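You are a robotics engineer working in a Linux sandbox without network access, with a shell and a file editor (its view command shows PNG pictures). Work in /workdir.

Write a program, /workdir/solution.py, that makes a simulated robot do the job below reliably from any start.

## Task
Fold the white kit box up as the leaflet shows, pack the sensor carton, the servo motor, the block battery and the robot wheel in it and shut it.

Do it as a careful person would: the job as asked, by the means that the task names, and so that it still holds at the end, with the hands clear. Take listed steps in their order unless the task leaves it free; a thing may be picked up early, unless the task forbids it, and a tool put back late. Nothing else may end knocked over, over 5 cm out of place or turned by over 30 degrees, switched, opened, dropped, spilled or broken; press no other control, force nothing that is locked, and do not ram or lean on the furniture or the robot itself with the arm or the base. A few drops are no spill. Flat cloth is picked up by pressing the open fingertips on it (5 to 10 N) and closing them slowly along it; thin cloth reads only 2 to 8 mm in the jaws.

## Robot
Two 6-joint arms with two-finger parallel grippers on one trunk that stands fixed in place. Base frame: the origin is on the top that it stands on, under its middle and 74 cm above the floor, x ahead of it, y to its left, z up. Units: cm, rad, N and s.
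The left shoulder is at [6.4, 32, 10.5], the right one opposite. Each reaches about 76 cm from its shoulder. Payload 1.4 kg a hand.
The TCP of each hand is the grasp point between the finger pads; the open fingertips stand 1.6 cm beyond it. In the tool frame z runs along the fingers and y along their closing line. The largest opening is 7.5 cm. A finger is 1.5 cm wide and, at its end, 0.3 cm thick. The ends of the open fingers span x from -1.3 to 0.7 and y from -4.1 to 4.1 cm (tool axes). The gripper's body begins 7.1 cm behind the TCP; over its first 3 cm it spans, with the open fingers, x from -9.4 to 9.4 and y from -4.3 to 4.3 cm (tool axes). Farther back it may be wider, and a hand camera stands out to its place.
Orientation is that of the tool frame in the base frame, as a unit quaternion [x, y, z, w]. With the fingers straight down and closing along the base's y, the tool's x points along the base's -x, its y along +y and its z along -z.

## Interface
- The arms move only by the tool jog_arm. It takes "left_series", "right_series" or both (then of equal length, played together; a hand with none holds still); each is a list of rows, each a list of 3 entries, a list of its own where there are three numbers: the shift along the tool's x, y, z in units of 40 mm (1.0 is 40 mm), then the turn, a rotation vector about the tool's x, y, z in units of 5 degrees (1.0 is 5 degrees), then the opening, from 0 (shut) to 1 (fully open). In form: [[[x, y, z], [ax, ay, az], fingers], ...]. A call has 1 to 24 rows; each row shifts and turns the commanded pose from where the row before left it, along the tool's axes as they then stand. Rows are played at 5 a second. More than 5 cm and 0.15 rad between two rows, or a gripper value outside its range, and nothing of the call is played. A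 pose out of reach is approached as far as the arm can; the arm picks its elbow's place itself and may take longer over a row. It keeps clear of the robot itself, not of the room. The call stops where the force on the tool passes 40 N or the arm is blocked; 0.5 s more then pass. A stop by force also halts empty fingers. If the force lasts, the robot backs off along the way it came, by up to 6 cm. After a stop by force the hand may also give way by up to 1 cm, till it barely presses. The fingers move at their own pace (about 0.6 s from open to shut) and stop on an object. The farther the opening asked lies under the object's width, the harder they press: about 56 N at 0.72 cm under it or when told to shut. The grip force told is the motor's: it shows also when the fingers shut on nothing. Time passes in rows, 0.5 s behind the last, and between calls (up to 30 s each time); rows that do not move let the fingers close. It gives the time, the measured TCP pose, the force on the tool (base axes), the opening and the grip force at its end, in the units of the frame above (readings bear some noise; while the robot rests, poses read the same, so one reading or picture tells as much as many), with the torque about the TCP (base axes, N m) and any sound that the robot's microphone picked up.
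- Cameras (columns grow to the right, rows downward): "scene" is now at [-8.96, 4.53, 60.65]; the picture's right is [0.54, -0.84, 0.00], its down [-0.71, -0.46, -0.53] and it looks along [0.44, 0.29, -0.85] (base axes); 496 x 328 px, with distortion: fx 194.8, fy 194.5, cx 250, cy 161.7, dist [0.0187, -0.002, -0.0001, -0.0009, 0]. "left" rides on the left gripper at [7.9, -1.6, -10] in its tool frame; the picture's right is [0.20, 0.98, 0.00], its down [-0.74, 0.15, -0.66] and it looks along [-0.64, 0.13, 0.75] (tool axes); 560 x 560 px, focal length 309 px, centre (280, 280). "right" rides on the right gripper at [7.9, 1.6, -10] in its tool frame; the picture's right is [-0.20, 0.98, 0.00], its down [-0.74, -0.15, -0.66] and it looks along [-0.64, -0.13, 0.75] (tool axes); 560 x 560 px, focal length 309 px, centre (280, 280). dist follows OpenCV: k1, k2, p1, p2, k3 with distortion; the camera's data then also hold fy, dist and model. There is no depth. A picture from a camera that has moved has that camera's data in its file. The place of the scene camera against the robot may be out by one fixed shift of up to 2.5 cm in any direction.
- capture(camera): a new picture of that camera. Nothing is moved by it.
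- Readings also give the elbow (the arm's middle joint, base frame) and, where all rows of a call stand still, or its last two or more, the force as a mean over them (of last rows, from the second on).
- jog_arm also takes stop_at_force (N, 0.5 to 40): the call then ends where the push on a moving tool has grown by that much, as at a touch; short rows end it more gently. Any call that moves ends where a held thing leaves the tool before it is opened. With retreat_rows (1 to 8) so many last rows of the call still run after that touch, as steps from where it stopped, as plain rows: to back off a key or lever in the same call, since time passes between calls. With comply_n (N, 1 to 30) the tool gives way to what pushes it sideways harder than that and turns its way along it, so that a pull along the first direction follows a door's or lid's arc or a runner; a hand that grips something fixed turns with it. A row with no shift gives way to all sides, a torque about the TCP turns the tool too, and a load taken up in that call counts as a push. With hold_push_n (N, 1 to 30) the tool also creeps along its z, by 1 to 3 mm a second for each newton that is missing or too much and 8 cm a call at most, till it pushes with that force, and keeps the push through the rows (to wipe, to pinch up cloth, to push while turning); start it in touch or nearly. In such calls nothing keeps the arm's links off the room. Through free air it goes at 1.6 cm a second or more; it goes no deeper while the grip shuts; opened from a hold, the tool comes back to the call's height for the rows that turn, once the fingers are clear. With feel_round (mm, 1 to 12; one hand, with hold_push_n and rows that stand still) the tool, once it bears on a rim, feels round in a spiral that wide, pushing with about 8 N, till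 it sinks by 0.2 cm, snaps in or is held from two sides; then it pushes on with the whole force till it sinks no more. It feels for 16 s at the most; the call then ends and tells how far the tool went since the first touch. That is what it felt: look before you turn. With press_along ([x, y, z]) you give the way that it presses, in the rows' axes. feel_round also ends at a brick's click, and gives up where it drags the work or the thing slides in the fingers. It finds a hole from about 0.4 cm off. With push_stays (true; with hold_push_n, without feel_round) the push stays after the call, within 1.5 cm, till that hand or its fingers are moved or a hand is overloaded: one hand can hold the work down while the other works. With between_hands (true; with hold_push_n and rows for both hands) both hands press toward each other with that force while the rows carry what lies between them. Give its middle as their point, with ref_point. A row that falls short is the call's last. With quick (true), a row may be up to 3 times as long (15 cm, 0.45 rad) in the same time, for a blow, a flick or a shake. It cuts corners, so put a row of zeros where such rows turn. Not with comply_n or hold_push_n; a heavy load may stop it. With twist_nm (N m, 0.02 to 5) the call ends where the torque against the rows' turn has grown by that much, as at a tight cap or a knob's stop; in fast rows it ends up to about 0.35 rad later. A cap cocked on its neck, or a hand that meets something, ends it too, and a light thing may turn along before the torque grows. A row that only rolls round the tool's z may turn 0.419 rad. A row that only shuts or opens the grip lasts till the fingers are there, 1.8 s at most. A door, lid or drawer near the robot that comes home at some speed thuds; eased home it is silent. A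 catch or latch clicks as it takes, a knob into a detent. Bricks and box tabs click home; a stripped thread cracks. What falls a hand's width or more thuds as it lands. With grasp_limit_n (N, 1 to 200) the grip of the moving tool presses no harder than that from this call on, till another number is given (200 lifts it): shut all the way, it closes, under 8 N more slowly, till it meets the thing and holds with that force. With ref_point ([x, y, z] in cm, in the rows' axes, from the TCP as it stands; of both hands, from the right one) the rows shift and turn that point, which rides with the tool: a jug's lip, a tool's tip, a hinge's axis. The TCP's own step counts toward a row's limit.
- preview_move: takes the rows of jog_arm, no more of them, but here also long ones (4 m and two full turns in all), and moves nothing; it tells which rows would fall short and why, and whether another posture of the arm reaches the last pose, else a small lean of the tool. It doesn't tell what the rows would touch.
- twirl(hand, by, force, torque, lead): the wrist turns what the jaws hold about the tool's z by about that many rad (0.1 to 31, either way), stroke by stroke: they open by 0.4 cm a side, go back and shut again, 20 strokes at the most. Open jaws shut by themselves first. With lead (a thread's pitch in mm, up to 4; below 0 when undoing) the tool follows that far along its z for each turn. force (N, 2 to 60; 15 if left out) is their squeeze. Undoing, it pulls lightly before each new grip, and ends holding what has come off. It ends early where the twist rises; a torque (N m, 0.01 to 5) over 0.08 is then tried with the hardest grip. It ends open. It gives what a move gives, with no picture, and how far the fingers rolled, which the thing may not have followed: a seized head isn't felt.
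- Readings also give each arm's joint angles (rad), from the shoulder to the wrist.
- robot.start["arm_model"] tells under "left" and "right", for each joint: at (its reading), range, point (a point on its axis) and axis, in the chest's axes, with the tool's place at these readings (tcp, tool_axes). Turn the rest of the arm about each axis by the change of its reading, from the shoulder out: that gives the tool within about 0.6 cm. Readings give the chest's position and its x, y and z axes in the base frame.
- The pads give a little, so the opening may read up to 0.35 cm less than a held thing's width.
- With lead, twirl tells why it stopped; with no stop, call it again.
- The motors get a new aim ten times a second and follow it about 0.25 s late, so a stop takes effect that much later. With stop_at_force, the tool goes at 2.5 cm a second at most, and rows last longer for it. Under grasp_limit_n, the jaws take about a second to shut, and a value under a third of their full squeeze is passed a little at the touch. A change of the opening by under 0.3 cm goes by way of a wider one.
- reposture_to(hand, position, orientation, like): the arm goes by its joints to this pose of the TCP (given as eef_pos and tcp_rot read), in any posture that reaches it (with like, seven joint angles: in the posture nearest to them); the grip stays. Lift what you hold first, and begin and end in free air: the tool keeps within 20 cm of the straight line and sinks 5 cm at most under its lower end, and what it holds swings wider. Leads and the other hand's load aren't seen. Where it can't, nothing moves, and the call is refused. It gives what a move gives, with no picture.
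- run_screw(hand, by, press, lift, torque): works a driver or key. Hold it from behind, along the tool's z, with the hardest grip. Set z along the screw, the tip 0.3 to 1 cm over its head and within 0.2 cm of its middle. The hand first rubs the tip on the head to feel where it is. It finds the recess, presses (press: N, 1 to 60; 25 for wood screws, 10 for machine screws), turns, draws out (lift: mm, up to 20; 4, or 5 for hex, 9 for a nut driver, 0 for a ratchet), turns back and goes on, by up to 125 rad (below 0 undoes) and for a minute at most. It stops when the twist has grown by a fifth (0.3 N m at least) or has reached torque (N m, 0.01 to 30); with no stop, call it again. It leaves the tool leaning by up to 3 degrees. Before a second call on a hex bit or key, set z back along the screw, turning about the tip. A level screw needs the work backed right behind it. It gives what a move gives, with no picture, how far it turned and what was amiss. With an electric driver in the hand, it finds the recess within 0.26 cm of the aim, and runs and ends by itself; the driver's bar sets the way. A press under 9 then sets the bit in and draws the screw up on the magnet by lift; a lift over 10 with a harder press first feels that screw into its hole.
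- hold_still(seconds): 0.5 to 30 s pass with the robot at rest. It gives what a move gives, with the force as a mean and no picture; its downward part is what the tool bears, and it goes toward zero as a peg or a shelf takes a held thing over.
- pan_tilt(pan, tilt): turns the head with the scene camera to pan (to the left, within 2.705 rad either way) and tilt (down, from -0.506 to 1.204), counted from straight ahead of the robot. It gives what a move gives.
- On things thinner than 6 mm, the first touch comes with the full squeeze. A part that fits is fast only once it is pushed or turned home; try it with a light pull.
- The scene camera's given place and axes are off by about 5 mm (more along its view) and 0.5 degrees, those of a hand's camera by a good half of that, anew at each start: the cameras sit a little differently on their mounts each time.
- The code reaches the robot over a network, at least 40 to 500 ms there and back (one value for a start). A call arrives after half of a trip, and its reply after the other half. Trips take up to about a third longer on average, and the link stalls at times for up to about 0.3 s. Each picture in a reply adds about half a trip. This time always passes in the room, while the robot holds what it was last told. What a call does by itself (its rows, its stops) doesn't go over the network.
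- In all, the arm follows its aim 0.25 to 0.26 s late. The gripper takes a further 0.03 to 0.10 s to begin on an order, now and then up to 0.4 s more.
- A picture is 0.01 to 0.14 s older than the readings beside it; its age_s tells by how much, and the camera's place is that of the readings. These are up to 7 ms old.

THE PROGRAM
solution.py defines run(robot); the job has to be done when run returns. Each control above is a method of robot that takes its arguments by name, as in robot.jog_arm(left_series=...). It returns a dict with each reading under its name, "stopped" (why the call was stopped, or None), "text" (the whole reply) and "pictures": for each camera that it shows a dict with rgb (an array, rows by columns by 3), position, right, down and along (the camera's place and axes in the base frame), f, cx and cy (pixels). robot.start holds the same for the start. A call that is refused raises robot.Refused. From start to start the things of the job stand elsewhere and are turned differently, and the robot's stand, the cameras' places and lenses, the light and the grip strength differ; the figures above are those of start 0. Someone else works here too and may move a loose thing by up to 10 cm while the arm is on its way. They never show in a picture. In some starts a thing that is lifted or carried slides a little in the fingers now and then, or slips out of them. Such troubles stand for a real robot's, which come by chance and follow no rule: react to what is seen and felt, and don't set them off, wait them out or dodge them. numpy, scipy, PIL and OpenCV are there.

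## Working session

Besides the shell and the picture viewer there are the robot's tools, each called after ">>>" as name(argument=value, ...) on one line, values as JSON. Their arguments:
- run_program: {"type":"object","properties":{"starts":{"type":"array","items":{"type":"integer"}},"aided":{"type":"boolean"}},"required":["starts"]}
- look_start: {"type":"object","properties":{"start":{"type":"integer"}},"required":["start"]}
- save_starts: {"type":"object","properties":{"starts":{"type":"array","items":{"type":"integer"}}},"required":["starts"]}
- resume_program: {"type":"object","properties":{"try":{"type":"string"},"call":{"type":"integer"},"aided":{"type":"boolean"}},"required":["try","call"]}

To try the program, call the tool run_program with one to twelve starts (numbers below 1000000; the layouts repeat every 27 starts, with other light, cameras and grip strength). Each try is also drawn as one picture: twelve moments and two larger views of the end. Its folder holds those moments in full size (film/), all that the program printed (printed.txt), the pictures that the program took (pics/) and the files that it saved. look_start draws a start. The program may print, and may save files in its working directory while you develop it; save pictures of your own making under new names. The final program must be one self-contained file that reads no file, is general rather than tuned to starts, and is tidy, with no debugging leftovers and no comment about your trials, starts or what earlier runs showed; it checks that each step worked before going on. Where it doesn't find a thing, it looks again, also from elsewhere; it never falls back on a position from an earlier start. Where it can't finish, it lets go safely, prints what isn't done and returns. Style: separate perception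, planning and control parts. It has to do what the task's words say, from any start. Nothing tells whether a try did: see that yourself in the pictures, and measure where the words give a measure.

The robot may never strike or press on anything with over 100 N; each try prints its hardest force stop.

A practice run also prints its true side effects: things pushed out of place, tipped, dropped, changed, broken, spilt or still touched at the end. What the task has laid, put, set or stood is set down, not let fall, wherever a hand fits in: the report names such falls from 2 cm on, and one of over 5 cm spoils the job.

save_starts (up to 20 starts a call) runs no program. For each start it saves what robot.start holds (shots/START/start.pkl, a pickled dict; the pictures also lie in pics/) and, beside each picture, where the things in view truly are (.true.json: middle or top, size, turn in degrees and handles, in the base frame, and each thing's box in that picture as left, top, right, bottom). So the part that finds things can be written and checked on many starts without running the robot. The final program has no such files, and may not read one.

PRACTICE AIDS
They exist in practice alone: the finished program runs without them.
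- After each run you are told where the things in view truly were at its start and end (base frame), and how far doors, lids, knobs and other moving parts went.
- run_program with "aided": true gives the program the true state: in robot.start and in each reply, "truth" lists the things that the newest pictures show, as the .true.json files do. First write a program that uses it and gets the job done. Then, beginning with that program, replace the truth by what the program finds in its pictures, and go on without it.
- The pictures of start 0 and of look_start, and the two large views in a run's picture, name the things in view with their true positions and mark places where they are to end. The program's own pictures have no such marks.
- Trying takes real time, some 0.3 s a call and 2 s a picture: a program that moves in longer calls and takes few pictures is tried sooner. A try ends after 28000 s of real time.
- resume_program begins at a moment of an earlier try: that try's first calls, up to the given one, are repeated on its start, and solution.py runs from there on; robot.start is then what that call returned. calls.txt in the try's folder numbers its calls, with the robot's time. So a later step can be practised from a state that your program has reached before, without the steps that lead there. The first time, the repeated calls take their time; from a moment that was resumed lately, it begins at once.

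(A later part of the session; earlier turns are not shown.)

```bash
cd /workdir && cat tools/lib.py dev/harness.py exp/all.py; tools/o.sh 054 148 | sed -n '/== LidShut/,$p' | head -30
```

```text
import os; os.environ["OMP_NUM_THREADS"]=os.environ["OPENBLAS_NUM_THREADS"]="1"
import glob,pickle
_src=''.join(open(f).read() for f in sorted(glob.glob('/workdir/src/[a-e]_*.py'))+['/workdir/dev/harness.py']); open('/tmp/libsrc.py','w').write(_src)
exec(compile(_src,'/tmp/libsrc.py','exec'))
def load(run):
    d=glob.glob('/workdir/runs/%s'%run)[0]; return [x for f in sorted(glob.glob(d+'/log*.pkl')) for x in pickle.load(open(f,'rb'))],pickle.load(open(d+'/states.pkl','rb'))
def estimate_at(states,call):
    E=Estimate(); c=[l for l in states['looks'] if l[0]>=call] or states['looks'][-1:]; vars(E).update(pickle.loads(c[0][2])); return E
def show(log,states,calls):
    for i in calls:
        n,k,r=log[i]
        if 'time' not in r: print(i,n,k); continue
        E=estimate_at(states,i); o=''
        for h in HANDS:
            if h+'_series' not in k and n=='jog_arm' and not r['stopped']: continue
            q=inverse(h,np.array(r[h+'_eef_pos']),Rotation.from_quat(r[h+'_tcp_rot']).as_matrix())[0]; p,R=E.true_pose(h,q)
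            o+=' %s n%d tip%s F%s w%.2f g%.0f'%(h[0],len(k.get(h+'_series',[])),((p+R@fingertip(0,0)-E.origin)@E.heading).round(2),(np.array(r[h+'_ft_force'])@E.heading).round(0),r[h+'_gripper_width'],r[h+'_gripper_force'])
        print(i,n[:3],'t%.1f'%r['time'],o,r.get('heard') or '',(r['stopped'] or '')[:200])

def picture(log,i):
    p=dict(list(log[i][2]['pictures'].values())[0])
    if isinstance(p['rgb'],bytes): p['rgb']=cv2.imdecode(np.frombuffer(p['rgb'],np.uint8),1)[...,::-1].copy()
    return p
def captures(log):
    t=0; out=[]
    for i,(n,k,r) in enumerate(log):
        t=r.get('time',t)
        if n=='capture': out.append((t,i,k['camera']))
    return out

class Fake:
    def __init__(s,run,call=10**6):
        s.log,s.S=load(run); s.E=s.estimate=estimate_at(s.S,call); s.room=Room(s.E); s.room.table_edges,s.room.walls,solids,s.tray=s.S['room']
        for k,faces in solids.items(): s.room.solids[k]=Solid.__new__(Solid); s.room.solids[k].faces=faces
        s.planner=Planner(s.E,s.room); s.angles=s.E.angles
def ang(A): return ' '.join('%s%.0f'%(SHORT[k],a) for k,a in A.items() if abs(a)>1)
def call_at(log,t): return next(i for i,x in enumerate(log) if x[2].get('time',0)>=t)


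# ---------------------------------------------------------------- development harness
import pickle, time
np.set_printoptions(precision=2, suppress=True, linewidth=170)
RESUME = None
SHORT = {'bottom': 'b', 'front wall': 'FW', 'wall top': 'WT', 'inner wall': 'IW', 'back wall': 'BW', 'lid': 'LID', 'flap': 'FL'}
TRUE = {'front wall': 'front wall', 'wall top': 'wall top', 'inner wall': 'inner wall', 'back wall': 'back wall', 'lid': 'lid', 'flap': 'lid flap'}
for s_, n_ in ((1, 'right'), (-1, 'left')):
    for k_, t_, a_ in (('side', 'side', 'S'), ('front ear', 'front ear', 'fe'), ('back ear', 'back ear', 'be'), ('wing', 'lid wing', 'W')):
        TRUE[k_, s_] = n_ + ' ' + t_; SHORT[k_, s_] = a_ + '+-'[s_ < 0]

class Rec:
    def __init__(self, robot):
        self.r = robot; self.start = robot.start; self.Refused = robot.Refused; self.log = [('start', {}, self.small(robot.start, ''))]; self.states = {}
    def small(self, out, n):
        pics = {c: {**p, 'rgb': cv2.imencode('.jpg', np.asarray(p['rgb'])[..., ::-1], [1, 90, cv2.IMWRITE_JPEG_SAMPLING_FACTOR, cv2.IMWRITE_JPEG_SAMPLING_FACTOR_444])[1].tobytes()} for c, p in out.get('pictures', {}).items() if n == 'capture'}
        return {**out, 'pictures': pics, 'text': out.get('text', '') if out.get('stopped') else ''}
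    def __getattr__(self, n):
        def f(**k):
            try: out = getattr(self.r, n)(**k)
            except self.Refused as e: print('  ! refused', n, str(e)[:90]); raise
            self.log.append((n, k, self.small(out, n)))
            if out.get('stopped'): print('  ! call', len(self.log) - 1, n, out['stopped'][11:75], [out[h + '_ft_force'] for h in HANDS])
            for key in out:
                if 'out of reach' in key or 'heard' in key: print('  !', key, out[key])
            return out
        return f

class Dev(Job):
    CHEAT = False; MOST_TIME = 2500; CONTACTS = 0; VIEW = (20, 25, (0, 0, 3), 44); SHOW = ()
    def __init__(self, robot, sim=None):
        Job.__init__(self, robot); self.sim = sim; self.E = self.estimate; self.mem = {}; self.ims = []; self.shown = {}; self.seen = {}; self.choice = None
        if RESUME:
            st = pickle.loads(bytes.fromhex(RESUME)); vars(self.E).update(st['E']); vars(self.arms).update(st['arms']); self.mem = st['mem']
            self.holding = {h: Stop(**v) for h, v in st.get('holding', {}).items()}
            self.room.table_edges, self.room.walls, solids, self.tray = st['room']
            for k, faces in solids.items(): self.room.solids[k] = Solid.__new__(Solid); self.room.solids[k].faces = faces
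        if sim:
            self.arms.anchor = lambda hand: None
            self.room.walls = np.array([[0, -1, 55.]]); self.room.table_edges = np.array([[-1, 0, 47.]]); self.look('left'); self.tray = np.array([30., 70, 0]); self.check_tray = self.views_of = lambda *a: None
    def mark(self, name):
        if self.sim: return
        self.robot.states[name] = (len(self.robot.log) - 1, pickle.dumps(dict(E={k: v for k, v in vars(self.E).items() if k != 'last_fit'}, mem=self.mem,
            holding={h: vars(s) for h, s in self.holding.items()}, arms={k: v for k, v in vars(self.arms).items() if k not in ('robot', 'estimate', 'reading', 'carrying')})))
    def things(self): return {t['name'].replace('white kit box ', ''): t for t in self.robot.log[-1][2].get('truth', [])}
    def true_angles(self):
        if self.sim: A = self.sim.angles(); return {k: A[v] for k, v in TRUE.items()}
        T = self.things(); self.seen.update({k: T[v]['now'] for k, v in TRUE.items() if v in T}); return self.seen
    def look(self, hand):
        if self.sim:
            o, B = self.sim.true_box(); self.E.place_box([*o[:2], np.arctan2(B[1, 0], B[0, 0])], .1, .01); self.E.angles.update(self.true_angles())
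            self.E.angle_spread = {k: 0.7 for k in HINGES}; return True
        before = {k: v for k, v in vars(self.E).items() if k != 'last_fit'}; before = pickle.dumps(before)
        ok = Job.look(self, hand); f = self.E.last_fit; T = self.true_angles(); self.fresh = {k for k, v in TRUE.items() if v in self.things()}
        self.robot.states.setdefault('looks', []).append((len(self.robot.log) - 1, hand, before, dict(T)))
        off = ' '.join('%s%.0f~%.0f(%.0f)' % (SHORT[k], self.angles[k], self.E.angle_spread[k], a) for k, a in T.items() if k in self.fresh and abs(a - self.angles[k]) > 3.5)
        if off or not ok: print('  look', hand[0], ok, f and '%.0f %.2f' % (f.weight, f.support), off)
        if self.CHEAT: self.E.angles.update(T)
        return ok
    STEP = 0
    def follow(self, hand, stops, grip_limit=None):
        if not self.STEP or len(stops) < 14 or grip_limit: return Job.follow(self, hand, stops, grip_limit)
        for i in range(0, len(stops), self.STEP): Job.follow(self, hand, stops[i:i + self.STEP]); self.note('step', hand)
    def tip(self, hand, finger=0):
        p, R = self.arms.pose(hand); return (p + R @ fingertip(finger, self.arms.width(hand)) - self.E.origin) @ self.E.heading
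    def note(self, tag, hand=None):
        if tag == 'holds' and self.tip(hand)[2] < 1 and not isinstance(self.task, LidShut): return
        if tag.startswith('steer') and int(tag.split()[1].split('/')[0])%4: return
        out = '%-7s t%.0f ' % (tag, self.arms.reading['time'])
        if tag == 'ready' and self.choice:
            out += '[%.1f %s %s] ' % (self.choice[0], self.choice[1][0], ' '.join(str(np.round(o, 1)[:2] if isinstance(o, np.ndarray) else SHORT.get(o, o)) for o in self.choice[2]))
            for h, s in self.holding.items(): out += 'hold %s lean %.0f ' % (s.place[:2], np.degrees(np.arccos(-s.axes[2, 2])))
        elif hand:
            t = self.tip(hand); out += '%s F%s w%.2f ' % (t.round(1), (self.arms.push(hand, self.E.origin + self.E.heading @ t) @ self.E.heading).round(0), self.arms.width(hand))
        if tag in ('touch', 'lifted'): out += '%s %s g%.0f ' % (self.tip(hand, 1).round(1), self.tip(hand, -1).round(1), self.arms.reading[hand + '_gripper_force'])
        A = dict(self.true_angles()) or dict(self.angles); out += ' '.join('%s%.0f' % (SHORT[k] + '=', a) for k, a in A.items() if abs(a - self.shown.get(k, 0)) > 1.4)
        self.shown.update({k: a for k, a in A.items() if abs(a - self.shown.get(k, 0)) > 1.4})
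        if self.sim:
            o, B = self.sim.true_box(); m = (o - self.E.origin) @ self.E.heading; a = np.degrees(to_rotvec(B @ self.E.heading.T))
            if np.abs(m).max() > .15 or np.abs(a).max() > 1: out += ' box %s %s' % (m.round(1), a.round(0))
            if self.sim.hits: out += ' HITS %s' % self.sim.hits; self.sim.hits = {}
            if self.CONTACTS: out += ' | ' + ', '.join('%s/%s %.0f' % (a, b, f) for (a, b), f in self.sim.contacts().items() if f > self.CONTACTS and 'table' not in a + b and 'bottom' not in a + b).replace('right', 'r').replace('left', 'l').replace('finger', 'f')
            if tag in self.SHOW: self.ims.append(self.sim.render(*self.VIEW, label=tag))
        elif 'white kit box' in self.things():
            b = self.things()['white kit box']; b = (b['centre'], b['yaw'], b['tilt'])
            if b != self.shown.get('box'): out += ' box %s %s t%s' % b; self.shown['box'] = b
        if tag in ('slid', 'end'): out += ' est %s' % (self.E.x[36:] * [1, 1, 57.3]).round(1)
        print(out)

def run(robot):
    rec = Rec(robot)
    try: main(Dev(rec))
    finally:
        for i in range(0, len(rec.log), 400): pickle.dump(rec.log[i:i + 400], open('log%d.pkl' % (i // 400), 'wb'))
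        pickle.dump(rec.states, open('states.pkl', 'wb'))

def why(d, task, top=3):
    out = []; P = d.planner; panels = raised_panels([task.still])
    for cost, option, stops in task.paths:
        tcp, axes, opening, force = (np.array([getattr(s, k) for s in stops]) for k in ('tcp', 'axes', 'opening', 'force'))
        for hand in HANDS:
            q, m = P.reach(hand, tcp, axes, force); c, r = arm_balls(hand, q, opening); k = BLADE_BALLS
            g = [m, d.room.fixed_clearance(c[0, :, k:], r[k:]), body_clearance(hand, c, r).min(0), d.room.box_clearance(c[0, :, task.touching:], r[task.touching:], panels)]
            out.append((round(min(x.min() for x in g), 1), hand, option, [(round(float(x.min()), 1), int(x.argmin())) for x in g], len(stops), q[0, m.argmin()]))
    for o in sorted(out, key=lambda o: -o[0])[:top]: print(*o)

def main(d):
    import sys, traceback; sys.stdout=open('out.txt','w',1); n=[0]
    def shut_lid(task):
        n[0]+=1; print('CALL', len(d.robot.log)-1); d.mark('shut%d' % n[0])
        if n[0]>3: raise Failed('enough')
        Job.shut_lid(d, task)
    d.shut_lid=shut_lid
    try: d.carry_out()
    except Exception as e: print('STOP',repr(e)[:150],[(f.name,f.lineno) for f in traceback.extract_tb(e.__traceback__)][-5:])
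    d.note('end'); d.robot.states['room']=(d.room.table_edges,d.room.walls,{k:v.faces for k,v in d.room.solids.items()},d.tray)
== LidShut lid t1136 
CALL 668
holds t1147 [6.5 7.3 4.3] F[-5 -2 -25.] 
ready t1152 [1.5 r -1 0 0 30] hold [6.36 6.8 ] lean 35 
bent t1159 [-4.8 -0.2 4.7] F[-1 -0 -1.] w7.50 BW=90 LID=68 be+=90 box [24.8, 1.1] 169.0
backing t1166 [-4.7 -0.1 5 ] F[-0 0 -3.] w5.92 
free t1170 [-4.7 -0.1 4.5] F[-0 1 -3.] w5.93 LID=76
at flap t1175 [10.1 0 6.3] F[-0 -1 -4.] 
tuck t1180 [-4.8 0.1 4.3] F[4 -1 1.] w5.97 BW=86 LID=85 FL=54 box [24.7, 0.7] 169.0
tuck t1180 [5.2 -0.5 6.3] F[-9 -0 -4.] 
tuck t1183 [-3.7 -0.4 4 ] F[4 -0 -13.] w5.92 BW=91 FL=28 box [25.2, 1.7] 169.0
tuck t1183 [1.2 -1.6 7.2] F[-0 0 1.] 
tuck t1186 [-4 -0.5 3.9] F[-3 0 -8.] w5.92 
tuck t1186 [11 0.3 9.6] F[0 0 2.] 
home t1188 [-3.8 -0.3 4.5] F[2 1 -10.] w5.90 
pressed t1205 [-3.8 -0.4 4.5] F[3 1 -15.] w5.88 LID=87 FL=20 box [25.2, 1.8] 169.0
 look r None 7 0.07 BW87~3(51) LID92~6(51) FL88~4(36)
 look r None 10 0.80 BW87~3(51) LID92~6(51) FL88~4(36)
refind [27.94 15.17 77.51] 0.43 t1212 BW=51 LID=51 FL=36 be+=88 box [25.2, 2.3] 169.0
refind [27.57 15.18 80.96] 0.46 t1222 
 look r False 75 0.38 BW87~5(54) LID92~6(68) FL88~5(60)
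 look l False 79 0.39 LID92~6(52) FL88~5(48)
refind [28.06 5.41 72.4 ] 0.36 t1236 BW=54 FL=48 box [19.8, 4.9] 162.0
refind [25.92 16.11 69.37] 0.39 t1244 
 look l False 84 0.24 BW87~5(52) LID92~6(52) FL88~5(48)
 look l None 19 0.15 LID92~6(52) FL88~5(48)
refind [7.74 -12.39 41.53] 0.36 t1253 BW=52
refind [23.7 17.21 74.02] 0.41 t1261 
 look l None 24 0.32 BW87~5(52) LID92~6(52) FL88~5(48)
Not done: shut the lid (the box does not show as it should).
```

```bash
cd /workdir && sed -n 1,120p src/a_geometry.py | grep -n -A32 "^class Panel\|^PANELS\|^def panels" | head -90; grep -n "SPRUNG_LID\|^LID_PARTS\|^CORNERS" src/*.py
```

```text
src/a_geometry.py:211:LID_PARTS = 'back wall', 'lid', *LID_EDGES
src/b_track.py:181:SPRUNG_LID = {'back wall': 52, 'lid': 50}
src/b_track.py:409:        fit = self.last_fit = EdgeFit(view, (view.position - self.origin) @ self.heading, self.heading.T @ view.axes, self.angles, hinges, prior).solve([self.former, SPRUNG_FRONT, SPRUNG_LID])
src/c_plan.py:176:        return raised_panels([angles] + [{**angles, **SPRUNG_LID}] * bool(angles['lid'] > 75))
src/c_shapes.py:66:CORNERS = ('corner', 1), ('corner', -1)
src/c_shapes.py:457:    undone, holder_moves = {name: (angle, 12) for name, angle in SPRUNG_LID.items()}, True
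```

```bash
cd /workdir && for r in runs/050_* runs/054_*; do grep -q "== LidShut" $r/out.txt || continue; echo -n "${r#runs/} FL:"; sed -n '1,/== LidShut/p' $r/out.txt | grep -oE "FL=[0-9-]+" | tr '\n' ' ' | sed 's/FL=//g'; sed -n '/== LidShut/,$p' $r/out.txt | grep -E "^(ready|bent|backing|free|at flap|tuck)" | head -7 | sed -E 's/ t[0-9]+//; s/ +/ /g; s/box .*//; s/ [bf]e[+-]=[0-9]+//g;s/ [SW][+-]=[0-9]+//g; s/ w[0-9.-]+//; s/hold.*//; s/\. / /g; s/\.\]/]/g' | tr '\n' '|'; echo; done
```

```text
050_start108 FL:5 43 16 45 74 102 54 ready [1.2 l 0 0.0 30 0] |bent [-1.5 -0 7.4] F[ 3 -0 -6] BW=90 LID=62 |backing [-5.1 -0.2 4.4] F[ 3 -0 -5] BW=89 LID=68 |at flap [ 9.3 -0.1 5.3] F[-1 -1 3] LID=66 FL=65|tuck [-5.3 -0 5 ] F[13 -0 -6] BW=81 LID=61 FL=110 |tuck 0.0 [ 5.4 -0 6.5] F[-9 1 -4] |tuck [-5.2 -0.1 5.3] F[ 16 -1 -25] BW=86 LID=57 FL=107|
050_start111 FL:38 13 114 59 ready [2.0 l 0 0.0 30 0] |bent [-1.1 0.2 7 ] F[ 0 -0 -4] BW=90 LID=68|backing [-3.7 0.2 6.9] F[ 3 -1 -9] LID=85 FL=36 |at flap [ 8 -0 5.9] F[ 0 1 -1] |tuck [-1.7 0.7 7.7] F[ 3 0 -4] FL=42 |tuck 0.0 [ 1.8 -0.6 6 ] F[-1 0 -1] |tuck [-1.3 0.4 6.6] F[ 7 -0 -15] FL=27 |
050_start112 FL:46 19 45 78 114 61 ready [1.1 r 180 -3.0 30 0] |bent [-1.3 -2.9 7.4] F[ 1 0 -5] WT=85 LID=64 BW=90 |backing [-5 -2.6 4.8] F[ 2 -0 -4] LID=67 BW=88 |at flap [ 8.9 -3.1 5.5] F[-2 0 0] LID=64 FL=70|tuck [-4.9 -2.6 5.5] F[11 -0 -6] LID=50 FL=115 |tuck 0.0 [ 5.3 -3.1 7 ] F[-9 -1 -5] |tuck [-5 -2.6 5.5] F[ 17 0 -27] LID=48 FL=113 |
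050_start113 FL:43 18 86 48 ready [1.5 l 0 0.0 30 0] |bent [-1.1 -0.2 7.2] F[ 1 0 -5] BW=90 LID=66|backing [-3.7 -0.3 6.7] F[ 2 0 -9] LID=86 FL=30 |at flap [8.6 0 5.7] F[-0 1 1] |tuck [-2.1 -0.2 7.3] F[ 4 0 -6] |tuck 0.0 [-0 1.2 7.5] F[-0 -0 1] |tuck [-1.7 -0.2 6.5] F[ 7 1 -18] FL=25 |
050_start115 FL:42 17 107 56 ready [1.1 l 0 0.0 30 0] |bent [-1.2 -0 7.1] F[ 1 -0 -4] BW=90 LID=65 |backing [-4 0.1 6.6] F[ 4 0 -11] LID=85 FL=39 |at flap [8.2 0.1 5.9] F[-0 0 0] |tuck [-2.5 0.4 7.3] F[ 4 1 -6] |tuck 0.0 [0.6 1.1 7.6] F[-1 -0 -1] |tuck [-2 0.4 6.3] F[ 8 1 -18] FL=35 |
050_start119 FL:47 19 43 75 103 53 ready [1.1 l 0 0.0 30 0] |bent [-1.2 0 7.3] F[ 1 -0 -5] BW=90 LID=65|backing [-3.9 0.1 6.8] F[ 5 -0 -12] FL=28 LID=86 |at flap [ 8.1 -0 5.9] F[-0 0 0] |tuck [-2.7 0.3 7.4] F[ 5 1 -6] FL=31 |tuck 0.0 [0.2 1 7.4] F[-0 -0 1] |tuck [-2.3 0.4 6.5] F[ 10 0 -20] FL=20 |
050_start124 FL:12 25 69 37 43 ready [1.2 l 0 0.0 30 0] |bent [-1.3 -0.1 7.3] F[ 1 -0 -5] BW=90 LID=65 |backing [-3.6 -0 6.6] F[ 3 0 -10] LID=86 FL=31 |at flap [8.8 0.1 5.9] F[-0 0 -0] |tuck [-2.6 0.2 7.3] F[ 4 1 -5] |tuck 0.0 [0.3 1.2 7.5] F[-1 -0 -0] |tuck [-2.2 0.3 6.4] F[ 9 1 -19] FL=28 |
050_start129 FL:11 19 111 60 56 60 ready [1.2 r 180 0.0 30 0] |bent [-1.1 0.1 7.4] F[ 1 -0 -5] BW=90 LID=65 |backing [-3.9 0.1 6.9] F[ 5 -0 -12] LID=85 FL=34 |at flap [8.1 0.2 5.8] F[ 0 -0 1] |tuck [-2.5 -0.2 7.5] F[ 4 -1 -5] FL=37 |tuck 0.0 [ 0.4 -1 7.4] F[-1 0 1] |tuck [-2.1 -0.2 6.6] F[ 9 -1 -19] FL=32 |
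054_start137 FL:53 23 75 100 52 ready [1.6 l 1 0 0 42] |bent [-4.9 -0 5 ] F[ 0 -0 -3] BW=90 LID=58|backing [-4.8 -0.2 5.2] F[-0 -0 -3] LID=57 |free [-4.7 -0.2 4.8] F[ 1 -0 -4] LID=65 |at flap [10 -0 6.2] F[-0 0 -0] |tuck [-4.9 -0.2 5.3] F[10 0 -7] BW=87 LID=60 FL=106 |tuck [5.5 0.1 5.8] F[-9 -0 -2] |
054_start141 FL:44 18 89 45 ready [1.2 r -1 0 0 30] |bent [-4.7 -0.3 5 ] F[ 1 0 -4] BW=90 LID=64|backing [-4.6 -0.2 5.1] F[ 0 0 -4] |free [-4.6 -0.1 4.8] F[ 1 1 -5] LID=72 |at flap [10.3 0 6.5] F[-0 -0 -1] |tuck [-4.5 -0.2 5.2] F[ 8 0 -5] BW=87 LID=68 FL=103 |tuck [ 5.2 -0.1 5.7] F[-8 0 -1] |
054_start143 FL:5 13 104 55 ready [1.4 l 1 0 0 42] |bent [-4.9 0.1 4.9] F[-0 0 -2] BW=90 LID=62|backing [-4.5 -0 5.2] F[-1 0 -2] |free [-4.4 -0 4.8] F[-1 -0 -2] LID=69|at flap [10 0 5.9] F[-1 -0 -4] |tuck [-4.7 -0 5.1] F[ 9 0 -6] BW=84 FL=102 |tuck [ 5.3 -0 5.5] F[-9 -0 -1] |
054_start148 FL:11 48 19 77 98 50 ready [1.5 r -1 0 0 30] |bent [-4.8 -0.2 4.7] F[-1 -0 -1] BW=90 LID=68 |backing [-4.7 -0.1 5 ] F[-0 0 -3] |free [-4.7 -0.1 4.5] F[-0 1 -3] LID=76|at flap [10.1 0 6.3] F[-0 -1 -4] |tuck [-4.8 0.1 4.3] F[ 4 -1 1] BW=86 LID=85 FL=54 |tuck [ 5.2 -0.5 6.3] F[-9 -0 -4] |
054_start152 FL:43 17 46 77 89 46 ready [1.1 r -1 0 0 42] |bent [-5 -0 4.8] F[ 1 -0 -4] BW=90 LID=64 |backing [-4.6 0.1 4.8] F[-2 0 -1] LID=67|free [-4.7 0.1 4.5] F[-0 0 -2] LID=74|at flap [10.1 -0 6.4] F[-0 -0 -1] |tuck [-5.1 0.1 4.1] F[ 6 0 -1] BW=86 LID=85 FL=54 |tuck [ 4.9 -0.3 6.2] F[-9 -0 -4] |
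054_start153 FL:12 31 105 55 ready [1.4 l 1 0 0 42] |bent [-4.8 0.1 4.9] F[ 1 -0 -3] BW=90 LID=64 |backing [-4.8 -0.1 5.1] F[-0 -0 -3] |free [-4.6 -0.1 4.7] F[ 0 -0 -4] LID=72|at flap [10 0 5.8] F[-0 1 3] |tuck [-4.5 0 5.1] F[ 8 0 -5] BW=84 FL=102 |tuck [ 5.2 -0.2 5.7] F[-8 0 -2] |
054_start154 FL:46 19 100 53 ready [1.6 r -1 -3 18 42] |bent [-4.8 -2.9 4.7] F[-1 0 -2] BW=90 LID=68 WT=89|backing [-4.7 -2.5 4.5] F[-1 1 -1] IW=90 LID=73 |free [-4.7 -2.5 4.4] F[-0 1 -2] LID=77 |at flap [10.1 -3 6.1] F[-1 -0 -5] FL=44|tuck [-4.7 -2.1 4.2] F[ 7 0 -2] BW=86 LID=84 FL=60 |tuck [ 5.9 -3 5.8] F[-11 0 -4] |
054_start158 FL:7 11 18 30 14 53 22 101 53 ready [1.8 l 1 0 0 30] |bent [-4.6 0.2 5.2] F[-0 0 -2] BW=90 LID=55|backing [-4.5 -0 5 ] F[-1 0 -3] LID=57 |free [-4.5 -0 4.8] F[-0 0 -3] LID=65|at flap [10.1 -0 6.1] F[-1 -0 -3] |tuck [-4.8 -0 5.3] F[ 9 0 -6] FL=106 BW=86 LID=60 |tuck [ 5.7 -0.2 5.8] F[-10 1 -3] |
```

```bash
cd /workdir && cat src/d_control.py; sed -n 150,234p src/a_geometry.py; cat /tmp/t13.sh
```

```text
# ======================================================================================================
# Control
# ======================================================================================================

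class Blocked(Exception):
    pass


class OutOfReach(Blocked):
    pass


class Arms:
    """Drives both arms to true poses, making up for the give and the friction of their joints."""

    def __init__(self, robot, estimate):
        self.robot, self.estimate, self.reading, self.clicks = robot, estimate, robot.start, 0
        self.aim, self.carrying, self.adrift = {hand: self.joints(hand) for hand in HANDS}, {}, set(HANDS)
        self.goal, self.trail = dict(self.aim), {hand: [q] for hand, q in self.aim.items()}
        self.lead = {hand: np.zeros(6) for hand in HANDS}
        self.opening = {hand: min(self.width(hand), FULL_OPENING) for hand in HANDS}

    def read_pose(self, hand):
        return np.array(self.reading[hand + '_eef_pos']), Rotation.from_quat(self.reading[hand + '_tcp_rot']).as_matrix()

    def joints(self, hand):
        return inverse(hand, *self.read_pose(hand))[0]

    def width(self, hand):
        return float(self.reading[hand + '_gripper_width'])

    def pose(self, hand):
        return self.estimate.true_pose(hand, self.joints(hand))

    def push(self, hand, at):
        """The force that the hand exerts at a place, give or take the joints' friction."""
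        J = jacobian(hand, self.joints(hand), at)[:3] / 100
        weights = 1 / (JOINT_LAG * JOINT_STIFFNESS)
        torques = (self.aim[hand] - self.joints(hand)) * JOINT_STIFFNESS
        return np.linalg.lstsq(J.T * weights[:, None], torques * weights, rcond=None)[0]

    def lag_and_give(self, hand, stop):
        """How far the hand is short of a stop, and how far the stop's force deflects it."""
        (p, R), J = self.pose(hand), jacobian(hand, self.joints(hand), stop.place)[:3]
        return stop.place - p - R @ stop.point, J @ (J.T @ stop.force / 100 / JOINT_STIFFNESS)

    def aims_for(self, hand, stops):
        aims = []
        for stop in stops:
            q = within_limits(hand, self.estimate.joints_for(hand, stop.tcp, stop.axes))
            self.lead[hand] = np.clip(self.lead[hand] + 3 * (q - self.goal[hand]), -JOINT_LAG, JOINT_LAG)
            self.goal[hand] = q
            self.trail[hand].append(q)
            load = jacobian(hand, q, stop.place)[:3].T @ stop.force / 100
            aims.append((q + self.lead[hand] + load / JOINT_STIFFNESS, stop.opening))
        return aims

    def follow(self, paths, grip_limit=None):
        """Plays a path of stops, five a second, for one hand or for both together."""
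        self.play({hand: self.aims_for(hand, stops) for hand, stops in paths.items()}, grip_limit)

    def travel(self, hand, waypoints, opening):
        """Goes through free air by way of these joint angles."""
        self.lead[hand] = np.clip(3 * (waypoints[-1] - ([self.goal[hand]] + waypoints)[-2]), -JOINT_LAG, JOINT_LAG)
        self.goal[hand], self.trail[hand] = waypoints[-1], [self.goal[hand], *waypoints]
        self.play({hand: [(q, opening) for q in waypoints[:-1] + [waypoints[-1] + self.lead[hand]]]})
        self.anchor(hand)

    def anchor(self, hand):
        """Rows go from the last commanded pose, which a stop leaves unknown; this sets it to the aim outright."""
        if hand in self.adrift:
            p, R = forward(hand, self.aim[hand])
            with contextlib.suppress(self.robot.Refused):
                self.reading = self.robot.reposture_to(hand=hand, position=p.tolist(), orientation=Rotation.from_matrix(R).as_quat().tolist(),
                                                       like=self.reading[hand + '_joint angles'])
                self.adrift.remove(hand)
                if self.reading['stopped']:
                    self.lose_aims()

    def lose_aims(self):
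        self.aim, self.adrift = {hand: self.joints(hand) for hand in HANDS}, set(HANDS)

    def retrace(self, hand):
        """Goes back along the way that the arm has come since it was last in free air."""
        trail = self.trail[hand]
        way = trail[np.linalg.norm(np.array(trail) - self.joints(hand), axis=1).argmin()::-1]
        self.travel(hand, way[:-2] + way[-2:][:1], self.opening[hand])

    def settle(self, hand, tolerance=0.12):
        """Works off what the joints' friction has left between the hand and its last stop."""
        for _ in range(3):
            error = self.goal[hand] - self.joints(hand)
            each = jacobian(hand, self.goal[hand], forward(hand, self.goal[hand])[0])[:3] * error
            if np.linalg.norm(each.sum(1)) < tolerance:
                return
            pulling = self.aim[hand] - self.joints(hand)
            lead = np.where(pulling * error > 0, np.clip(pulling, -1.5 * JOINT_LAG, 1.5 * JOINT_LAG), 0)
            lead = np.sign(error) * np.maximum(abs(lead), JOINT_LAG)
            self.lead[hand] = np.where(np.linalg.norm(each, axis=0) > tolerance / 3, lead, self.aim[hand] - self.goal[hand])
            self.play({hand: [(self.goal[hand] + self.lead[hand], self.opening[hand])]})

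    def rows_for(self, hand, aims):
        poses = [forward(hand, q) for q in [self.aim[hand]] + [q for q, _ in aims]]
        return [[((b - a) @ R / 4).tolist(), (to_rotvec(R.T @ S) / np.radians(5)).tolist(), float(np.clip(opening / FULL_OPENING, 0, 1))]
                for (a, R), (b, S), (_, opening) in zip(poses, poses[1:], aims)]

    def play(self, aims, grip_limit=None):
        count = max(map(len, aims.values()))
        last, fine = dict(self.aim), {hand: [] for hand in aims}
        for i in range(count):
            step = {hand: path[min(i, len(path) - 1)] for hand, path in aims.items()}
            step = {hand: (within_limits(hand, q), opening) for hand, (q, opening) in step.items()}
            n = max(rows_needed(hand, last[hand], q) for hand, (q, _) in step.items())
            for hand, (q, opening) in step.items():
                fine[hand] += [(last[hand] + (q - last[hand]) * (k + 1) / n, opening) for k in range(n)]
                last[hand] = q
        for i in range(0, max(map(len, fine.values())), 24):
            part = {hand: path[i:i + 24] for hand, path in fine.items()}
            options = {hand + '_series': self.rows_for(hand, path) for hand, path in part.items()}
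            if grip_limit is not None:
                options['grasp_limit_n'] = grip_limit
            try:
                self.reading = self.robot.jog_arm(**options)
            except self.robot.Refused as refusal:
                self.goal.update({hand: self.joints(hand) for hand in part})
                raise Blocked(str(refusal)) from refusal
            self.clicks += str(self.reading.get('heard')).count('click')
            stopped, short = self.reading['stopped'], re.search(r'out of reach.*?row (\d+).*?short by ([\d.]+) cm and ([\d.]+) rad', self.reading['text'])
            for hand, path in part.items():
                self.aim[hand], self.opening[hand] = self.got_to(hand, path, *map(float, short.groups())) if short else path[-1]
            held = {hand: [(self.aim[hand], self.opening[hand])] for hand in HANDS}
            if stopped:
                self.lose_aims()
            slipped = re.search(r'row (\d+).*left the tool', stopped or '')
            if slipped and not self.carrying:
                return self.play({**held, **{hand: path[i + int(slipped[1]) - 1:] for hand, path in fine.items()}})
            if short and not stopped and float(short[2]) < 0.3:
                self.adrift.update(part)
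                rest = {hand: path[i + int(short[1]):] for hand, path in fine.items()}
                return self.play(rest) if any(rest.values()) else None
            if slipped:
                self.carrying.clear()
            if stopped or short:
                for hand in HANDS if stopped else part:
                    self.goal[hand] = self.joints(hand)
                    self.adrift.add(hand)
                    self.anchor(hand)
                raise Blocked(stopped) if stopped else OutOfReach('the arm does not reach there')

    def got_to(self, hand, path, row, distance, angle):
        """The aim and the opening that are left when a call ends at a row that falls short by so much."""
        before, (q, opening) = ([self.aim[hand]] + [q for q, _ in path])[int(row) - 1], path[int(row) - 1]
        (a, R), (b, S) = forward(hand, before), forward(hand, q)
        missing = (distance + 15 * angle) / (np.linalg.norm(b - a) + 15 * np.linalg.norm(to_rotvec(R.T @ S)) + 1e-6)
        return q + min(missing, 1) * (before - q), opening

    def wait(self, seconds):
        self.reading = self.robot.hold_still(seconds=seconds)
        self.clicks += str(self.reading.get('heard')).count('click')


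def rows_needed(hand, a, b):
    for n in itertools.count(1):
        p, R = forward(hand, np.linspace(a, b, n + 1))
        cosines = (np.einsum('nij,nij->n', R[1:], R[:-1]) - 1) / 2
        if np.linalg.norm(np.diff(p, axis=0), axis=1).max() < 4.5 and cosines.min() > np.cos(0.145):
            return n
    """The end of a finger (+1 or -1; 0 for the point between them) in the tool frame."""
    return np.array([0.1, finger * opening / 2, TIP_Z])


# Cross-sections of a finger from its tip back: z, x of the back edge, and its thickness.
FINGER_SECTIONS = ((1.6, -0.5, 0.22), (-1.45, -3.8, 0.62), (-3.3, -6.3, 1.45), (-4.4, -9.2, 1.9), (-7.1, -9.4, 2.7))
FINGER_FRONT = 0.7


class Panel:
    """A rigid piece of the blank: its outline lying flat, its hinge and the edges that are cut."""

    def __init__(self, parent, pivot, axis, outline, cuts):
        self.parent, self.outline = parent, np.array(outline, float)
        self.pivot, self.axis = np.array([*pivot, CARD / 2]), np.array([*axis, 0.0])
        ends = np.roll(self.outline, -1, 0)
        normals = unit((ends - self.outline) @ [[0, -1], [1, 0]])
        self.normals = normals * np.sign(((self.outline - self.outline.mean(0)) * normals).sum(1))[:, None]
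        self.cuts = [(self.outline[i], ends[i], self.normals[i]) for i in cuts]


CARD = 0.3
HALF_WIDTH, HALF_LENGTH, WALL = 8.15, 6.66, 4.69


def blank_panels():
    def both(half):
        return half + [(u, -v) for u, v in half[::-1]]

    panels = {
        'bottom': Panel(None, (0, 0), (0, 0), both([(6.66, 8.15), (-6.66, 8.15)]), ()),
        'front wall': Panel('bottom', (6.66, 0), (0, -1), both([(11.35, 8.27), (7.2, 8.27), (6.66, 8.15)]), (0, 4)),
        'wall top': Panel('front wall', (11.35, 0), (0, -1), both([(12.03, 7.85), (11.35, 7.88)]), ()),
        'inner wall': Panel('wall top', (12.03, 0), (0, -1), both([(16.4, 7.55), (12.03, 7.85)]), (0, 2)),
        'back wall': Panel('bottom', (-6.66, 0), (0, 1), both([(-6.66, 8.14), (-11.38, 8.14)]), (0, 2)),
        'lid': Panel('back wall', (-11.38, 0), (0, 1), both([(-11.38, 7.72), (-23.63, 7.72)]), ()),
        'flap': Panel('lid', (-23.63, 0), (0, 1), both([(-23.63, 7.17), (-27.48, 6.08)]), (0, 1, 2)),
    }
    panels['inner wall'].cuts.append((np.array([16.4, -2.75]), np.array([16.4, 2.75]), X[:2]))
    for s in (1, -1):
        m = np.array([1, s])
        panels['side', s] = Panel('bottom', m * (0, 8.15), (s, 0),
                                  m * [(6.33, 8.15), (6.33, 12.84), (-6.33, 12.84), (-6.33, 8.15)], (1,))
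        panels['front ear', s] = Panel(('side', s), m * (6.33, 10), (0, -1), m * [
            (6.33, 8.47), (12.24, 8.47), (12.24, 11.62), (10.25, 12.64), (6.33, 12.64)], range(4))
        panels['back ear', s] = Panel(('side', s), m * (-6.33, 10), (0, 1), m * [
            (-6.33, 8.48), (-11.78, 8.48), (-11.78, 11.62), (-9.78, 12.65), (-6.33, 12.65)], range(4))
        panels['wing', s] = Panel('lid', m * (-17, 7.72), (s, 0), m * [
            (-12.1, 7.72), (-12.2, 8.45), (-12.75, 9.25), (-13.6, 10.0), (-14.8, 10.8), (-16.35, 11.55),
            (-21.45, 11.53), (-22.85, 7.72)], range(7))
        panels['inner wall'].cuts.append((m * (16.72, 2.9), m * (16.72, 6.05), X[:2]))
        panels['bottom'].cuts += [(m * (5.76, 2.58), m * (5.76, 6.32), X[:2]), (m * (6.24, 2.58), m * (6.24, 6.32), -X[:2])]
    return panels


PANELS = blank_panels()
HINGES = [name for name in PANELS if name != 'bottom']
WALLS = ('side', 1), ('side', -1)
FRONT_PARTS = 'front wall', 'wall top', 'inner wall'
FRONT_EARS, BACK_EARS = ((('front ear', 1), ('front ear', -1)), (('back ear', 1), ('back ear', -1)))
LID_EDGES = ('wing', 1), ('wing', -1), 'flap'
LID_PARTS = 'back wall', 'lid', *LID_EDGES

# The parts to pack: their length, width and height, and their place in the box. The wheel is round.
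PARTS = {'sensor carton': ((5.4, 3.6, 1.8), (2.0, -3.2)), 'servo motor': ((5.4, 4.1, 2.0), (-2.8, -3.2)),
         'block battery': ((4.6, 2.6, 1.7), (2.3, 3.2)), 'robot wheel': ((4.8, 4.8, 1.8), (-2.5, 3.2))}


@functools.lru_cache(maxsize=4096)
def bent(name, angle):
    panel = PANELS[name]
    R = turn(panel.axis, np.radians(angle))
    return R, panel.pivot - R @ panel.pivot


def placement(name, angles):
    """The rotation and the shift that take a panel from the flat blank to its place in the box frame."""
    if name == 'bottom':
        return np.eye(3), np.zeros(3)
    (R, t), (S, u) = placement(PANELS[name].parent, angles), bent(name, float(angles.get(name, 0)))
    return R @ S, t + R @ u


def fold(angles):
    return {name: placement(name, angles) for name in PANELS}
cd /workdir
b(){ echo "seed=$1,err=.004,box=($2),items=items(($2))${3:+,$3}"; }
run(){ python3 mim/go.py exp/p7.py,/tmp/p10.py "$@" 2>&1 | grep -vE "^ |^Trace" | sed -E "s/'items': \{.*\)\}//" | cut -c1-220 | paste - - ; }
run "$(b 1 26,0,180)" "$(b 2 26,0,180 strong=1.25)" "$(b 3 26,0,180 strong=.8)" "$(b 4 26,0,0)" "$(b 5 30,-5,20)" "$(b 7 30,7,150)" "$(b 12 34,0,60)" > /tmp/a1 &
run "$(b 9 34,5,120)" "$(b 10 22,4,170)" "$(b 11 28,-8,200)" "$(b 13 24,8,-20)" "$(b 14 30,0,190 strong=1.15)" "$(b 15 26,-3,10 strong=.85)" "$(b 6 26,0,180 "angles={**ANG,'back wall':52,'lid':52,'lid flap':55}")" > /tmp/a2; wait; cat /tmp/a1 /tmp/a2
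```

```bash
cd /workdir && for s in 141 143 153 158 154; do echo == $s; tools/lid.sh 054 $s 11 | cut -d'|' -f1-4 | tail -n +2; done; cat exp/p7.py /tmp/p10.py; sed -n 1,60p mim/go.py
```

```text
== 141
tuck [-4.5 -0.2 5.2] F[8 0 -5.] BW=87 LID=68 FL=103 b[26.5, 1.4] 170.0 | tuck [5.2 -0.1 5.7] F[-8 0 -1.] | tuck [-4.4 -0.2 4.8] F[10 1 -22.] BW=90 LID=74 FL=98 b[26.5, 1.5] 170.0 | tuck [5.7 -0.1 5.4] F[-8 -0 3.] 
tuck [-4.9 -0.2 3.4] F[-1 1 -9.] BW=88 LID=96 b[26.4, 1.3] 170.0 | tuck [11.4 0.2 9.3] F[0 -0 4.] | pressed [-4.5 -0.1 4.1] F[2 1 -6.] b[26.4, 1.4] 170.0 | 
== 143
tuck [-4.7 -0 5.1] F[9 0 -6.] BW=84 FL=102 b[26.9, -2.2] 0.0 | tuck [5.3 -0 5.5] F[-9 -0 -1.] | tuck [-4.3 -0 4.7] F[9 -1 -20.] BW=90 LID=72 FL=98 | tuck [6 0 5.3] F[-8 1 3.] 
tuck [-4.4 -0.1 4.8] F[2 -0 -15.] | tuck [11 -0.1 9.3] F[1 0 6.] | pressed [-3.8 -0.1 5.2] F[5 -0 -20.] b[26.8, -2.9] 0.0 | 
== 153
tuck [-4.5 0 5.1] F[8 0 -5.] BW=84 FL=102 b[25.6, -2.4] -1.0 | tuck [5.2 -0.2 5.7] F[-8 0 -2.] | tuck [-4.2 -0 4.7] F[8 -0 -19.] BW=90 LID=76 FL=97 b[25.6, -2.4] -1.0 | tuck [5.8 -0.1 5.3] F[-8 1 4.] 
tuck [-4.9 -0.2 3.3] F[-2 -0 -8.] BW=88 LID=96 FL=84 b[25.5, -2.1] -1.0 | tuck [11 -0.2 9.4] F[1 0 5.] | pressed [-4.2 -0 4.1] F[1 -0 -1.] BW=88 LID=95 FL=84 | 
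== 158
tuck [-4.8 -0 5.3] F[9 0 -6.] FL=106 BW=86 LID=60 b[28.1, -6.7] 21.0 | tuck [5.7 -0.2 5.8] F[-10 1 -3.] | tuck [-4.8 -0.1 5.2] F[12 -1 -23.] BW=91 LID=56 | tuck [6.3 -0.2 5.7] F[-9 1 0.] 
tuck [-5.2 -0 3.3] F[-1 0 -9.] FL=84 BW=88 LID=95 b[27.9, -6.3] 21.0 | tuck [11.2 0.1 9.4] F[0 -0 4.] | pressed [-4 -0.2 4.1] F[0 0 0.] FL=84 BW=88 LID=95 b[28.1, -6.8] 20.0 | 
== 154
at flap [10.1 -3 6.1] F[-1 -0 -5.] FL=44 | tuck [-4.7 -2.1 4.2] F[7 0 -2.] BW=86 LID=84 FL=60 b[14.2, 7.5] -133.0 | tuck [5.9 -3 5.8] F[-11 0 -4.] | tuck [-3.1 -1.3 3.7] F[4 1 -14.] BW=91 LID=86 FL=27 WT=88 b[12.5, 7.8] -131.0 
tuck [1.3 -1.5 6.7] F[0 -0 2.] | tuck [-3.4 -1.4 3.7] F[-3 -0 -10.] | tuck [10.9 -3.1 9.5] F[1 0 5.] | 
import numpy as np
def items(box):
    a=np.radians(box[2]-90); R=np.array([[np.cos(a),-np.sin(a)],[np.sin(a),np.cos(a)]])
    return {n:(*(np.array(box[:2])+R@PARTS[n][1]),box[2]) for n in PARTS}
BOX=(26,0,180)
ANG={'right side':88,'left side':88,'right front ear':90,'left front ear':90,'right back ear':88,'left back ear':88,'front wall':90,'wall top':90,'inner wall':90,'right lid wing':100,'left lid wing':100,'lid flap':42,'back wall':45}
SIM=dict(box=BOX,items=items(BOX),angles=ANG,catch=False,mu_c=.42,mu_f=.45,mu_t=.45)
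def main(d):
    d.park_both(); d.CONTACTS=0.8; d.SHOW=('bent','backing','at flap','tuck','pressed','left'); d.VIEW=(90,5,(0,0,8),36)
    d.survey=lambda *a: None
    t=LidShut(d.angles,'lid'); d.shut_lid(t); print('flap max',np.degrees(d.sim.hi[d.sim.hn.index('lid flap')]).round(), {k:round(d.sim.angles()[k]) for k in ('back wall','lid','lid flap')})
_note=Dev.note
def note(d,tag,hand=None):
    if 0 and tag in('holds','bent'): d.sim.m.dof_frictionloss[:6]=np.array([8,8,0,0,0,.8])*(tag=='holds'); d.sim.m.dof_damping[:6]=np.array([2000,2000,0,0,0,50])*(tag=='holds')
    if tag not in('holds',) and (ARG is None or tag in ARG): _note(d,tag,hand)
Dev.note=note
def main(d):
    d.park_both(); d.survey=lambda *a: None; global ARG; ARG=()
    t=LidShut(d.angles,'lid'); d.shut_lid(t); d.arms.wait(5); print('flap max',np.degrees(d.sim.hi[d.sim.hn.index('lid flap')]).round(), [round(d.sim.angles()[k]) for k in ('back wall','lid','lid flap')],d.choice[1:],((d.sim.true_box()[0]-d.E.origin)@d.E.heading).round(1),d.sim.hits)
# usage: go.py exp/file.py [python kwargs for Sim]
import os; os.environ["OMP_NUM_THREADS"]=os.environ["OPENBLAS_NUM_THREADS"]="1"
import sys,glob,traceback; sys.path[:0]=['/workdir/mim','/workdir/tools']
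from sim import Sim; from mont import mont
src=''.join(open(f).read() for f in sorted(glob.glob('/workdir/src/[a-e]_*.py'))+['/workdir/dev/harness.py']+sys.argv[1].split(','))
open('/tmp/mimsrc.py','w').write(src); exec(compile(src,'/tmp/mimsrc.py','exec'))
for kw in sys.argv[2:] or ['']:
    kw=eval('dict(%s)'%kw); ARG=kw.pop('arg',None); sim=Sim(**{**globals().get('SIM',{}),**kw}); d=Dev(Rec(sim),sim); print('---',kw,ARG)
    try: main(d)
    except Exception: traceback.print_exc(limit=-2)
if d.ims: mont(d.ims,'/workdir/view/a.png',4,labels=['']*99)
```

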